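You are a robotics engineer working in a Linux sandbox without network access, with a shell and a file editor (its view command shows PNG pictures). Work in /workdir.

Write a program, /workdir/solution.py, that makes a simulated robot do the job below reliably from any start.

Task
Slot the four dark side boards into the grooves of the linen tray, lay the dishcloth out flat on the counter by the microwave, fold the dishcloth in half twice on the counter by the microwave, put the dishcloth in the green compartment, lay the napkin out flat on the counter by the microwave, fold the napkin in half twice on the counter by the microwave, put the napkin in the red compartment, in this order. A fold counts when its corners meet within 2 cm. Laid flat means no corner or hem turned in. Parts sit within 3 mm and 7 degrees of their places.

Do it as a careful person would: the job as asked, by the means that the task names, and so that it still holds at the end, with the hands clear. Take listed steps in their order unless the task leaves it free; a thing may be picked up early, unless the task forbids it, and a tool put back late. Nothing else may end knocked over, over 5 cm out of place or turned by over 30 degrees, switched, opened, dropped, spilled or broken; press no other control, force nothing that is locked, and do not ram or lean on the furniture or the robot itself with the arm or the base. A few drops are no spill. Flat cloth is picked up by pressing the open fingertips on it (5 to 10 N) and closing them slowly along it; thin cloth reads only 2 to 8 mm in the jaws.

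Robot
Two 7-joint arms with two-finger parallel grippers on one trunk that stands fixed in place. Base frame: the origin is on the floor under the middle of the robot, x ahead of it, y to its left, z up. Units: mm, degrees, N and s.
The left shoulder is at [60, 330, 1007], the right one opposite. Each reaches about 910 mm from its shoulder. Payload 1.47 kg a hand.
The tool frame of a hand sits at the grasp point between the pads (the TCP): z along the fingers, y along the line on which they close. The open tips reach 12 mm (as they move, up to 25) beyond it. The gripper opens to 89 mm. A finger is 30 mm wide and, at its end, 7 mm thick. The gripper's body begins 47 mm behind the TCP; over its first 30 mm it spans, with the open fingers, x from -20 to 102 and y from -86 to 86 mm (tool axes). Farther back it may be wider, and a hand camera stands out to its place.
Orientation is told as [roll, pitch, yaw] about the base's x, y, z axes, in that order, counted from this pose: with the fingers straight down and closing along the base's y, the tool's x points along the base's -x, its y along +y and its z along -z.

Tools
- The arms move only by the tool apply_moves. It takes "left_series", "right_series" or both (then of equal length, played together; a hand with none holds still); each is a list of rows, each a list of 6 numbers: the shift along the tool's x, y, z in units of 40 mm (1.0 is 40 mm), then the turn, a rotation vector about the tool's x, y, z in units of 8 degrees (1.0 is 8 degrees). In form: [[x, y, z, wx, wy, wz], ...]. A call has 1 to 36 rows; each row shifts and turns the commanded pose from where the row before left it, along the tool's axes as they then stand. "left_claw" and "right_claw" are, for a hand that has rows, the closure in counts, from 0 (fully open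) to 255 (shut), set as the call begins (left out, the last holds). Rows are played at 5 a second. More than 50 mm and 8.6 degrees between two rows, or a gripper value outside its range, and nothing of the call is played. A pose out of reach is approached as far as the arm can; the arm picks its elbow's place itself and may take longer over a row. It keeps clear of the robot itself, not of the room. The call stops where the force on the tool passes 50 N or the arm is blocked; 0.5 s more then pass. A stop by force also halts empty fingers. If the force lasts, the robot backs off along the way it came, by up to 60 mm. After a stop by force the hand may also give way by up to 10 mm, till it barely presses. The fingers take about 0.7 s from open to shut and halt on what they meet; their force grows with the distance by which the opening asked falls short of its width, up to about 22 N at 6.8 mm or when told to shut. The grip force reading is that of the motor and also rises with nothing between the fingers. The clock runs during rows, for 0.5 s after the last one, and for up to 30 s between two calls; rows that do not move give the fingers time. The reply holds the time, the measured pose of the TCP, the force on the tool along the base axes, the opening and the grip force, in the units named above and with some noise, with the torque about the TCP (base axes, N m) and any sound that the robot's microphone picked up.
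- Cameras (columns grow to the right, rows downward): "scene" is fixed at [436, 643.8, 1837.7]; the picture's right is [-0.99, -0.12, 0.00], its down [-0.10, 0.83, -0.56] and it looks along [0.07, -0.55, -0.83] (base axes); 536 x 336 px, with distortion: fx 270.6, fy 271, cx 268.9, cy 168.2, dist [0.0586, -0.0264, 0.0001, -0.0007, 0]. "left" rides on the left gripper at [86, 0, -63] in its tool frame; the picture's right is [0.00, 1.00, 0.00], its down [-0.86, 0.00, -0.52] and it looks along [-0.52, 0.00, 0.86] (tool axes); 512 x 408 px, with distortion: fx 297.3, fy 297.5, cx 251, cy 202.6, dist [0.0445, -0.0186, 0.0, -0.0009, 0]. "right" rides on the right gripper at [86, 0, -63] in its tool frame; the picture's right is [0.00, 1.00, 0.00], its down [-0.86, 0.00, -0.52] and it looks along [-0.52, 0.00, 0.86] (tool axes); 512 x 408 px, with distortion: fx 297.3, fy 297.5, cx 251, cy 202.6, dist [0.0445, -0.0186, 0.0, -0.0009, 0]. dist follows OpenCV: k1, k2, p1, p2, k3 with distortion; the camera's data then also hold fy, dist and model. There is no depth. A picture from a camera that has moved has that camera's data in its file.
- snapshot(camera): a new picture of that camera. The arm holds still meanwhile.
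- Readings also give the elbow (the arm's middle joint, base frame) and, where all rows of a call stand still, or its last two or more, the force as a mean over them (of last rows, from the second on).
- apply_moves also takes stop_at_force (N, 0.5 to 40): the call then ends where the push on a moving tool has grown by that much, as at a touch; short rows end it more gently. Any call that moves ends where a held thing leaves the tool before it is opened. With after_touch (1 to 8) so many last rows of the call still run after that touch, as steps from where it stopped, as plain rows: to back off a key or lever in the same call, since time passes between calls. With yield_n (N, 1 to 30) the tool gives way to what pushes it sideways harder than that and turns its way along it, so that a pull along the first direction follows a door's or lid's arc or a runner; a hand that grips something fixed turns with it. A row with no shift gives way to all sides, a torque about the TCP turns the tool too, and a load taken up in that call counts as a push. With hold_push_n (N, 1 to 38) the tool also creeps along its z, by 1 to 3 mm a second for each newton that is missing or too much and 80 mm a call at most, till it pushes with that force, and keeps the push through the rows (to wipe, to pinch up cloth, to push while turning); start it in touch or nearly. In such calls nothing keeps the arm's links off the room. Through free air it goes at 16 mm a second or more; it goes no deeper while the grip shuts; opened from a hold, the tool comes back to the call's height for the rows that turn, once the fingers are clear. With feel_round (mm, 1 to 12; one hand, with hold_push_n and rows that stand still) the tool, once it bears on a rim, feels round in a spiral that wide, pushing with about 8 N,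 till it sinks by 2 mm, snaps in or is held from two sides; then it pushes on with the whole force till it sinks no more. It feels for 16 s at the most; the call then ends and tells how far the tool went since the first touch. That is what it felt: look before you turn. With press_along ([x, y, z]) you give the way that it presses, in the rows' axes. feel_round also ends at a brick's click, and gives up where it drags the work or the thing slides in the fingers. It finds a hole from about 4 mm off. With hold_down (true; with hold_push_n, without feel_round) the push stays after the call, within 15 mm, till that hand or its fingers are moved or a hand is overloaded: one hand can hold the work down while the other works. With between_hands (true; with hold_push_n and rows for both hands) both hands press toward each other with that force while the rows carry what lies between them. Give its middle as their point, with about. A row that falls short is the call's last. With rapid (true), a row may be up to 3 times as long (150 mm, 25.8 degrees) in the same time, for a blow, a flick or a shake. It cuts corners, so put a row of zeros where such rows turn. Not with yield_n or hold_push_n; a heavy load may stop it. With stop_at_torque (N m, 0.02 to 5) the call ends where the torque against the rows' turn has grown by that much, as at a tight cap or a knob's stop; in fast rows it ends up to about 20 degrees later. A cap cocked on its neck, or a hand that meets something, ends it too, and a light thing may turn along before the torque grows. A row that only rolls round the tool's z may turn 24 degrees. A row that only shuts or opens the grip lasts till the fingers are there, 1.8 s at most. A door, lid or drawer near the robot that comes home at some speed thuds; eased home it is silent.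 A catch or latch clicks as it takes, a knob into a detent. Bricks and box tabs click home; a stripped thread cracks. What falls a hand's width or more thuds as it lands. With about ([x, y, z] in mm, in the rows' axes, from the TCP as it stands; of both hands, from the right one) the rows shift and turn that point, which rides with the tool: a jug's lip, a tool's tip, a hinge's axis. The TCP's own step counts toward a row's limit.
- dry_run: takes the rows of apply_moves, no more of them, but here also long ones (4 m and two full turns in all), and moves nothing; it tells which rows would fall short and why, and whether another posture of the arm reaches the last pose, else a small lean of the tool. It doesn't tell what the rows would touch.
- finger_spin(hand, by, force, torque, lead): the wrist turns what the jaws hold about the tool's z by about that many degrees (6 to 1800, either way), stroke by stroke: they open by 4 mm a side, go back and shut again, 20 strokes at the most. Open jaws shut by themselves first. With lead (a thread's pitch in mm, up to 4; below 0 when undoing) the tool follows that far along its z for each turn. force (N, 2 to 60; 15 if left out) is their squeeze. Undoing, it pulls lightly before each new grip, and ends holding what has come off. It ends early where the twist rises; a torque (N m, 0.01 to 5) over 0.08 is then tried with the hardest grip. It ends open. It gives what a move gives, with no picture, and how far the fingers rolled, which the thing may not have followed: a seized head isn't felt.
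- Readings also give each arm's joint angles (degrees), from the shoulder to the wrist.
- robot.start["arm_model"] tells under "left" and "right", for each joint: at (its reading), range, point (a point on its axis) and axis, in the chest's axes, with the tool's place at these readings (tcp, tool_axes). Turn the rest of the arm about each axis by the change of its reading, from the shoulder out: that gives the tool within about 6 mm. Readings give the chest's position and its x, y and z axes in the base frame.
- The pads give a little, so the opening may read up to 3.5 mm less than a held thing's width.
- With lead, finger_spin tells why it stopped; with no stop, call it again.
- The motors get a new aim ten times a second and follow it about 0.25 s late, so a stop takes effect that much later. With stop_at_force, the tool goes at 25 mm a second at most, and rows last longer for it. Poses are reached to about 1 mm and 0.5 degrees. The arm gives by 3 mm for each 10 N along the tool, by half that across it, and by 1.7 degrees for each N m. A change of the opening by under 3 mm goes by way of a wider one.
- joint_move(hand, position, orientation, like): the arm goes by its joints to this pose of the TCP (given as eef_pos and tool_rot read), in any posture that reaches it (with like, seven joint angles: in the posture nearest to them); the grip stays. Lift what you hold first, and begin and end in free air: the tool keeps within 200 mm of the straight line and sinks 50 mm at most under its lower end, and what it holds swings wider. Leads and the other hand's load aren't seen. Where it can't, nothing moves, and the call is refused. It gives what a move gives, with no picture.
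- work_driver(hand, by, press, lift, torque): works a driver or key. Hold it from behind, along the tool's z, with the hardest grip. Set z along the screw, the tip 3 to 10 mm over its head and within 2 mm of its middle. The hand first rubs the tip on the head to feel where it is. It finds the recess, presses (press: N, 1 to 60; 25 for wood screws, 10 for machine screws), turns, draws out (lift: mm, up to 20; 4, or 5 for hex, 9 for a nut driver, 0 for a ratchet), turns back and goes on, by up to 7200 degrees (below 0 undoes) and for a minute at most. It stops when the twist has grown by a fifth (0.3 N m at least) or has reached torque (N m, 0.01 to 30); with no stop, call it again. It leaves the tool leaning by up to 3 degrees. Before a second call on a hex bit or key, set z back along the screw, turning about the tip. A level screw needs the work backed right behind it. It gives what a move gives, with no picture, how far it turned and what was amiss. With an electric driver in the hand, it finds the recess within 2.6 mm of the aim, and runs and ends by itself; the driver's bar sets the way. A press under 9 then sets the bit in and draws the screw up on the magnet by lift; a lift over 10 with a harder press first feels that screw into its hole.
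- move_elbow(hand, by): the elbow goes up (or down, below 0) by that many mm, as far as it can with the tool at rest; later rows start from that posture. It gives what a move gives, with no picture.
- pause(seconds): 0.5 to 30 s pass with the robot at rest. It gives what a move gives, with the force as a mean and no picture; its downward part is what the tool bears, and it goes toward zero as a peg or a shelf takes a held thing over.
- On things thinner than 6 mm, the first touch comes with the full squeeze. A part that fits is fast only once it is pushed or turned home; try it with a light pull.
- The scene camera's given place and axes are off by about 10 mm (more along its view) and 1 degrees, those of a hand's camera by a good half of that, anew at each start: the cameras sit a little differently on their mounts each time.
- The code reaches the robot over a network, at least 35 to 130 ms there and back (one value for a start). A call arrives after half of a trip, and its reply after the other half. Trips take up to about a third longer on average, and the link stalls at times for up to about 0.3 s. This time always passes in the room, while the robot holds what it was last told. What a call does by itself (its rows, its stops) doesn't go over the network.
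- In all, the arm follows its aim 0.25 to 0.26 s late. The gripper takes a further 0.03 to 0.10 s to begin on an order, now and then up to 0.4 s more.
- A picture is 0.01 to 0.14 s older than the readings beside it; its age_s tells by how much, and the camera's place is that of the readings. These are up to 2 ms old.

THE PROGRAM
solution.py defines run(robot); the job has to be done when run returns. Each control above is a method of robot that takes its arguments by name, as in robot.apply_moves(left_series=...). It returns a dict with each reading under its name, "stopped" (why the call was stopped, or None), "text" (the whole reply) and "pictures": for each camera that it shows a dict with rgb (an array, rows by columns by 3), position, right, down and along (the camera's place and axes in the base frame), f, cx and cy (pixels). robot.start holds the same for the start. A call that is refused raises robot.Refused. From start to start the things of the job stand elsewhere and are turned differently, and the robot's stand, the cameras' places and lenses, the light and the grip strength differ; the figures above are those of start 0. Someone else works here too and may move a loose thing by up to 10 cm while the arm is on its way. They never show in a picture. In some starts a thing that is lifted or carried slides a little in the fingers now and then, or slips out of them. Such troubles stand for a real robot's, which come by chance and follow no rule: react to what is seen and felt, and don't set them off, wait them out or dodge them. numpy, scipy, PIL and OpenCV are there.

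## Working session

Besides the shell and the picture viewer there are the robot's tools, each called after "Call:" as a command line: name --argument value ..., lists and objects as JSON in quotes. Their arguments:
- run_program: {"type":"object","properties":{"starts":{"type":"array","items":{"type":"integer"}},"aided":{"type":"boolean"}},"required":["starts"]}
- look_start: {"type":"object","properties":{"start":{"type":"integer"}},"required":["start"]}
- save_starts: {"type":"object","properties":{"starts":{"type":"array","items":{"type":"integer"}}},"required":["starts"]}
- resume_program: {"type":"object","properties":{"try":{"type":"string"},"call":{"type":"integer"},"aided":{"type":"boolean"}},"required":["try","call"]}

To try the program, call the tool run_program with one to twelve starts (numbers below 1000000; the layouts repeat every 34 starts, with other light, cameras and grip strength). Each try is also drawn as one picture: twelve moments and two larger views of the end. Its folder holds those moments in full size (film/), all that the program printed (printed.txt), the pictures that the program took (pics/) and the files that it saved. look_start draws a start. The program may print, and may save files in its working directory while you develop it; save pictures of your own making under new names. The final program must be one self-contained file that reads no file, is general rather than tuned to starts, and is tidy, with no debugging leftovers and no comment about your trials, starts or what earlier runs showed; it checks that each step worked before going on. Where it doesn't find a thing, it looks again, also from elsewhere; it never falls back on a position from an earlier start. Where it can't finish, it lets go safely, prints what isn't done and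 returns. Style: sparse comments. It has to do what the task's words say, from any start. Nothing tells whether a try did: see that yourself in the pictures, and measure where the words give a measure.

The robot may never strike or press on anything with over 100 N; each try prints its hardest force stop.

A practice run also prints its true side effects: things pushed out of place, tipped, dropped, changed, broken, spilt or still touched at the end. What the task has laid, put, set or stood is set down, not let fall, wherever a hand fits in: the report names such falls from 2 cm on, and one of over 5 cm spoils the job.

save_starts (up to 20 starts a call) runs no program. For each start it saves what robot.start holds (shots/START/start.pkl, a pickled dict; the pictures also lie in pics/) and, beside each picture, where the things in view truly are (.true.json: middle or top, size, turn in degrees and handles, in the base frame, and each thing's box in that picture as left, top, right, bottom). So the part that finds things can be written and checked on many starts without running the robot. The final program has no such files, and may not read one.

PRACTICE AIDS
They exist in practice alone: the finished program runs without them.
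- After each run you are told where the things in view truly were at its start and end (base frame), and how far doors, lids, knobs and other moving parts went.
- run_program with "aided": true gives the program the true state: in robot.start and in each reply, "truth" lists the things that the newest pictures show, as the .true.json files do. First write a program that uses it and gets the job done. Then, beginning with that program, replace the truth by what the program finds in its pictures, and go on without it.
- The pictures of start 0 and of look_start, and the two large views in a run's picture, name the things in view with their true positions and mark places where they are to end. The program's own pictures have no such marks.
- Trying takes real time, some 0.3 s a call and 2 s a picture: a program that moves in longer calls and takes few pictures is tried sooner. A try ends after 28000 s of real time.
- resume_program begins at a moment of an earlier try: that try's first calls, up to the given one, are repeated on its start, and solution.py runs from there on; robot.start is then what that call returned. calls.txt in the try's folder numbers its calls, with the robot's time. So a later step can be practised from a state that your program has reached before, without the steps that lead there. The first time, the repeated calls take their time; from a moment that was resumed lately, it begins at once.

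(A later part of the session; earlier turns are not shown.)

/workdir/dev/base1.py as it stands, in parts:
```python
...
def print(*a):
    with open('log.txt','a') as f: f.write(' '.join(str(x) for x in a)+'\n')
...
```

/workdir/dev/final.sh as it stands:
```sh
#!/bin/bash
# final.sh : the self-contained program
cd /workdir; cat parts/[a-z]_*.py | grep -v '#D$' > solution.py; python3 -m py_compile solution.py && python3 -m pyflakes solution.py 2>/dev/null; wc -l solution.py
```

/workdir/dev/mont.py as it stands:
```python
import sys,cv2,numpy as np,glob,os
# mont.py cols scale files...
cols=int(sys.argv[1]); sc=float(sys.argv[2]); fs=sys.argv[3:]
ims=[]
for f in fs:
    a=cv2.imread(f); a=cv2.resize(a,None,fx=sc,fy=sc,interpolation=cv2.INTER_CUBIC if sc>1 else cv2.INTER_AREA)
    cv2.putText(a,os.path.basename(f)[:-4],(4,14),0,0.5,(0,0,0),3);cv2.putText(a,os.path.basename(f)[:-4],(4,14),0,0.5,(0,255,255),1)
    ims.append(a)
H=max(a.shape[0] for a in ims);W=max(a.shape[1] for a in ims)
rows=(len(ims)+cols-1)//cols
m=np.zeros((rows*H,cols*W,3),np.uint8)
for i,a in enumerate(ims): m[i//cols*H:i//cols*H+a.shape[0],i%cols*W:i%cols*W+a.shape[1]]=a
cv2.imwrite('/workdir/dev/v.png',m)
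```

```bash
cd /workdir && dev/final.sh && python3 dev/lint.py; cut -c1-170 runs/078_start573/log.txt; python3 dev/mont.py 4 0.7 $(ls runs/078_start573/pics/*right.png | tail -14)
```

```text
1690 solution.py
UNUSED def run
unused globals set()
unused attrs set()
undefined attrs set()
longest line 149
  lying? [509.7, 87.8] [44.4, 167.7] 86.63
  lying? [510.4, 89.8] [52.1, 176.1] 86.73
slide touch r t 140.30 rt 220 [510.4, 90.7, 940.3, -183.2, -0.0, -0.1] F [-0.2, 0.9, 0.7] w 0.00 23.50 q [76, 39, -48, 79, 29, 75, 30]
slide done r t 142.00 rt 228 [511.7, 106.6, 940.2, -183.3, 0.1, 0.1] F [0.4, -0.6, 6.1] w 0.00 21.80 q [75, 41, -47, 75, 30, 76, 31]
flat touch r t 148.00 rt 241 [511.2, 105.8, 936.2, -183.3, 0.1, -0.1] F [0.5, -0.9, 1.5] w 72.50 0.20 q [74, 41, -46, 76, 29, 75, 32]
STOP 151.00 stopped in row 2 (right hand): the held thing left the tool; the commanded pose is now the measured one
flat up r t 151.00 rt 249 [510.0, 105.9, 945.8, -183.2, 0.1, 0.1] F [0.3, 1.2, 1.5] w 0.00 21.50 q [74, 40, -46, 75, 28, 76, 32]
  lying? [513.9, 111.4] [44.5, 167.3] 78.93
  lying? [514.5, 114.4] [51.5, 175.5] 78.96
flat touch r t 160.40 rt 264 [514.4, 114.1, 929.6, -191.0, 0.1, -0.0] F [0.8, 0.2, 0.9] w 72.30 0.10 q [77, 46, -52, 73, 36, 78, 37]
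flat up r t 164.70 rt 278 [514.5, 114.6, 1072.0, -191.0, 1.2, 1.1] F [-1.1, -0.1, 0.2] w 53.90 27.40 q [66, 44, -50, 46, 33, 98, 43]
passed l t 173.90 rt 293 [432.7, -120.4, 1115.4, 16.3, 47.7, -29.4] F [-0.6, 3.0, -0.4] w 6.00 27.40 q [44, -8, 6, 124, -56, 18, -65]
passed r t 173.90 rt 296 [510.8, -151.8, 1109.3, -180.0, 0.1, 52.3] F [0.5, -2.3, 2.0] w 53.90 27.80 q [81, -21, -70, 115, 34, 66, -2]
passed l t 185.30 rt 321 [431.6, -120.4, 1117.2, -0.1, 45.1, 0.2] F [0.9, -0.3, 0.0] w 6.00 26.90 q [51, 4, 13, 101, -47, 62, -98]
passed r t 185.30 rt 322 [504.0, -120.4, 1123.2, 0.2, -19.8, 0.1] F [0.5, -0.8, 0.1] w 6.10 26.90 q [162, -46, -95, 55, -34, 124, -129]
offset [0.1, -0.0] grasp [6.0, 4.0] inhand None
regripped r t 203.20 rt 358 [508.3, 49.9, 984.6, -177.5, 20.1, 1.0] F [-0.5, -0.9, -0.2] w 5.90 26.90 q [165, -27, -109, 103, -47, 61, 70]
offset [0.3, 0.3] grasp [6.0, 4.6] inhand [5.5, -1.5]
corner [-0.5 -0.2 -3.9 -0.2  0.3  0.1] r t 212.80 rt 371 [507.8, 48.3, 984.9, -180.2, 22.8, 0.1] F [-0.2, -0.4, 0.0] w 5.90 27.00 q [165, -25, -110, 104, -49, 60, 74]
slid [-1.7  0.  -4.  -0.2  0.4  0.1] r t 213.90 rt 372 [503.6, 48.5, 984.8, -180.2, 22.9, 0.1] F [1.1, -0.8, 0.0] w 5.90 27.00 q [165, -25, -109, 105, -49, 60, 74]
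down [-0.3  0.6  0.  -0.   0.2 -0. ] r t 216.20 rt 377 [507.1, 49.1, 973.6, -180.0, 20.2, 0.0] F [-0.1, -0.4, 4.5] w 5.90 26.80 q [166, -28, -110, 103, -48, 61, 73]
pressed 0.2 r t 221.40 rt 385 [502.4, 49.4, 996.9, -180.0, 20.2, 0.0] F [0.1, -1.3, 1.6] w 0.00 22.10 q [165, -26, -108, 102, -46, 64, 72]
tray [503.6, -144.8] 0.09
  board 0.96 [501.6, -430.0] 5.00
```

View /workdir/dev/v.png

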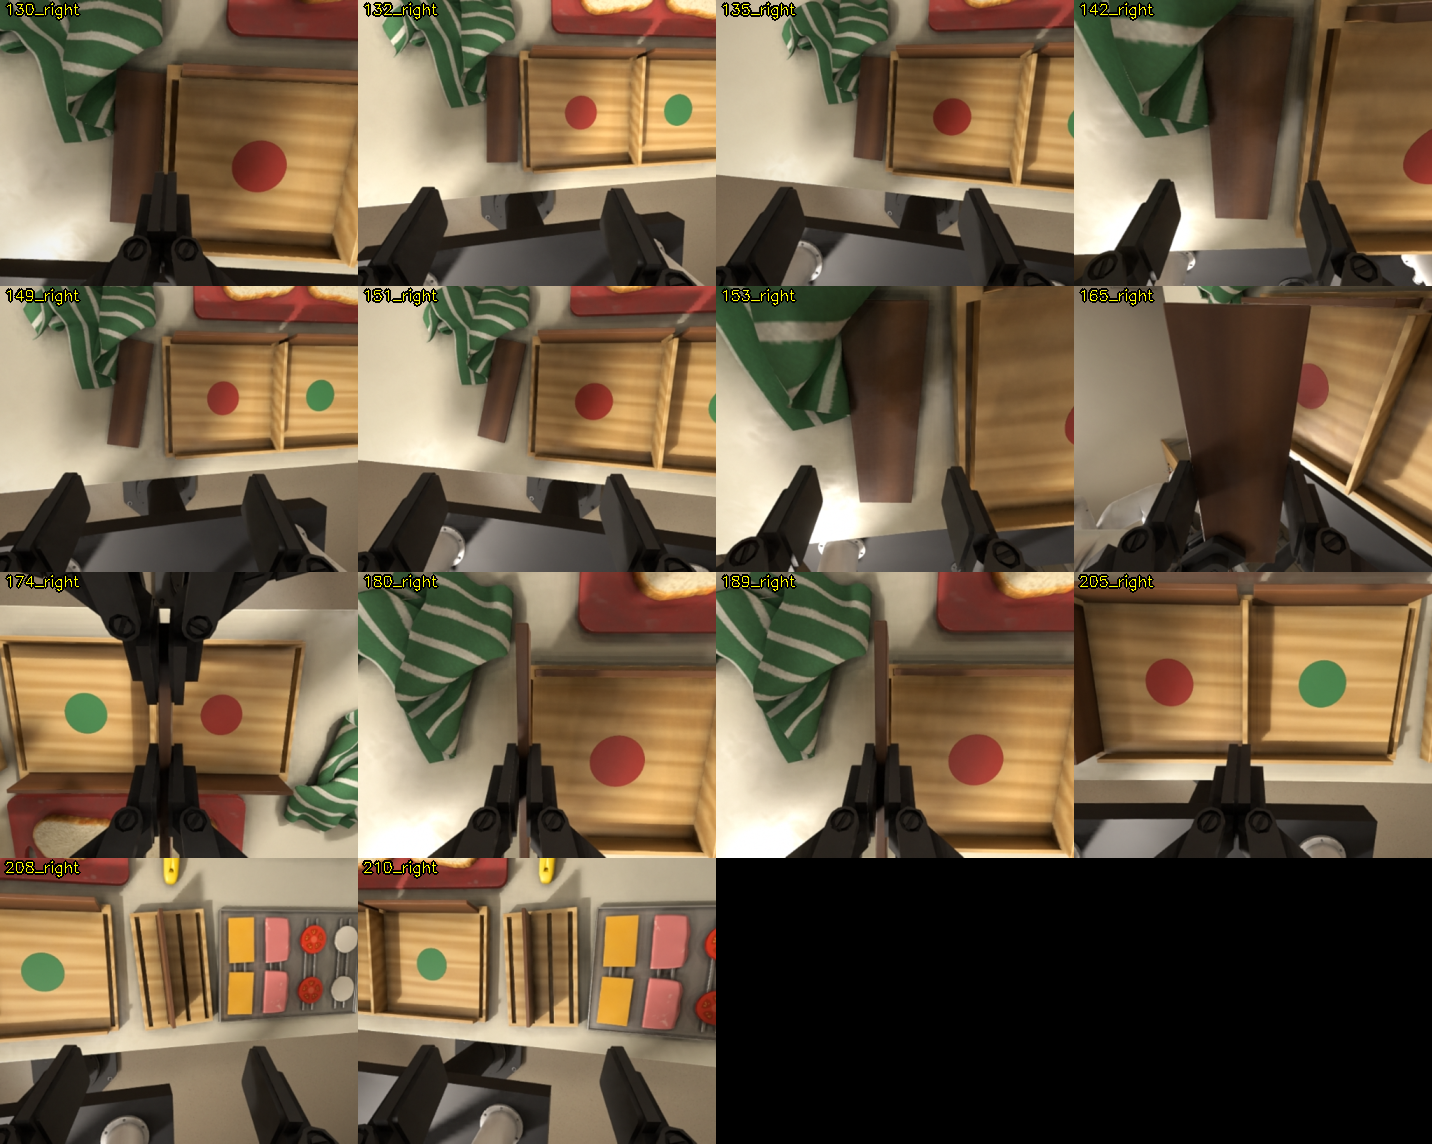

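```bash
cd /workdir && dev/final.sh && python3 dev/lint.py && cp solution.py dev/final_v3.py; diff dev/final_v2.py solution.py; grep -nE '\b(log|say|dbg_look|open)\(|truth|pickle|import time|#D' solution.py | grep -v 'np\.log\|binary_opening'; grep -n '#' solution.py; cd /tmp && python3 -c "
import importlib.util
s=importlib.util.spec_from_file_location('s','/workdir/solution.py'); m=importlib.util.module_from_spec(s); s.loader.exec_module(m); print(m.run)"; tail -20 /workdir/solution.py
```

```text
1690 solution.py
UNUSED def run
unused globals set()
unused attrs set()
undefined attrs set()
longest line 149
793a794,797
>     def fallen_board(self, views, centre):
>         return (lying_board(views, centre, self.place.tray.z + BOARD_THICK)
>                 or lying_board(views, centre, self.place.counter + BOARD_THICK))
> 
802c806
<             self.fallen = self.disturbed and lying_board(views, centre, tray.z + BOARD_THICK)
---
>             self.fallen = self.disturbed and self.fallen_board(views, centre)
861a866,868
>     def beyond_tray(self, xy):
>         return (np.abs(self.place.tray.local(xy)) - TRAY_HALF).max()
> 
863,864c870
<         """If the board that slipped out near xy lies in the tray, pick it up before another one walls it in."""
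<         tray = self.place.tray
---
>         """If the board that slipped out near xy lies in or by the tray, pick it up before another one walls it in."""
866,868c872,888
<         fallen = lying_board(self.views_of(xy), xy, tray.z + BOARD_THICK)
<         if fallen and (np.abs(tray.local(fallen[0])) < TRAY_HALF).all() and self.pick_flat(*fallen):
<             self.pass_over()
---
>         for _ in range(2):
>             fallen = self.fallen_board(self.views_of(xy), xy)
>             if not fallen or self.beyond_tray(fallen[0]) > 60 or self.pick_flat(*fallen) and self.pass_over():
>                 return
> 
>     def slide_clear(self, middle, yaw):
>         """Draw a fallen board away from the tray's rim till a finger fits in between; returns its new middle."""
>         arms, hand = self.arms, self.HAND
>         away = (self.beyond_tray(middle) - 48) * self.trayward(middle, yaw)
>         touching = pose(middle, self.place.counter + BOARD_THICK + TIP, yaw - 180)
>         arms.move({hand: [shifted(touching, z=z) for z in (110, 60)]}, step=[80, 30], grip=0, rest=1)
>         arms.move({hand: shifted(touching, z=-6)}, step=4, stop_at_force=3)
>         if arms.measured(hand)[2] < touching[2] + 20:
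>             arms.move({hand: shifted(arms.aim[hand], away)}, step=3, hold_push_n=6)
>             middle = middle + away
>         arms.move({hand: shifted(arms.aim[hand], z=60)}, step=30)
>         return middle
872a893,894
>         if 0 < self.beyond_tray(middle) < 44:
>             middle = self.slide_clear(middle, yaw)
876,877c898,900
<         arms.move({hand: shifted(arms.aim[hand], z=shortening(72) - shortening(BOARD_HEIGHT))})
<         arms.grip([hand], 0)
---
>         if arms.measured(hand)[2] < flat[2] + TRAY_FLOOR + 20:
>             arms.move({hand: shifted(arms.aim[hand], z=shortening(72) - shortening(BOARD_HEIGHT))})
>             arms.grip([hand], 0)
827:                # A board that slipped may lean on this one and hide its edge.
1191:                # A leaning pad touches with one corner only, which has to land on the cloth.
1505:        # The right hand leans, which keeps its wrist from under the left forearm.
<function run at 0x7f8023068180>

def run(robot):
    place = Workplace(robot)
    jobs = [("slot the side boards into the tray", Joiner),
            ("flatten, fold and stow the dishcloth", functools.partial(Linen, colour="green")),
            ("flatten, fold and stow the napkin", functools.partial(Linen, colour="red"))]
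    troubles = Failure, Mishap, robot.Refused
    worker = None
    try:
        place.survey()
        while jobs:
            worker = jobs[0][1](place)
            worker.work()
            del jobs[0]
    except troubles as trouble:
        print("Not done (%s): %s." % (trouble, "; ".join(name for name, _ in jobs)))
        if worker:
            with contextlib.suppress(*troubles):
                worker.recover()
    place.arms.move({hand: place.rest_pose(hand) for hand in HANDS}, step=60)
```

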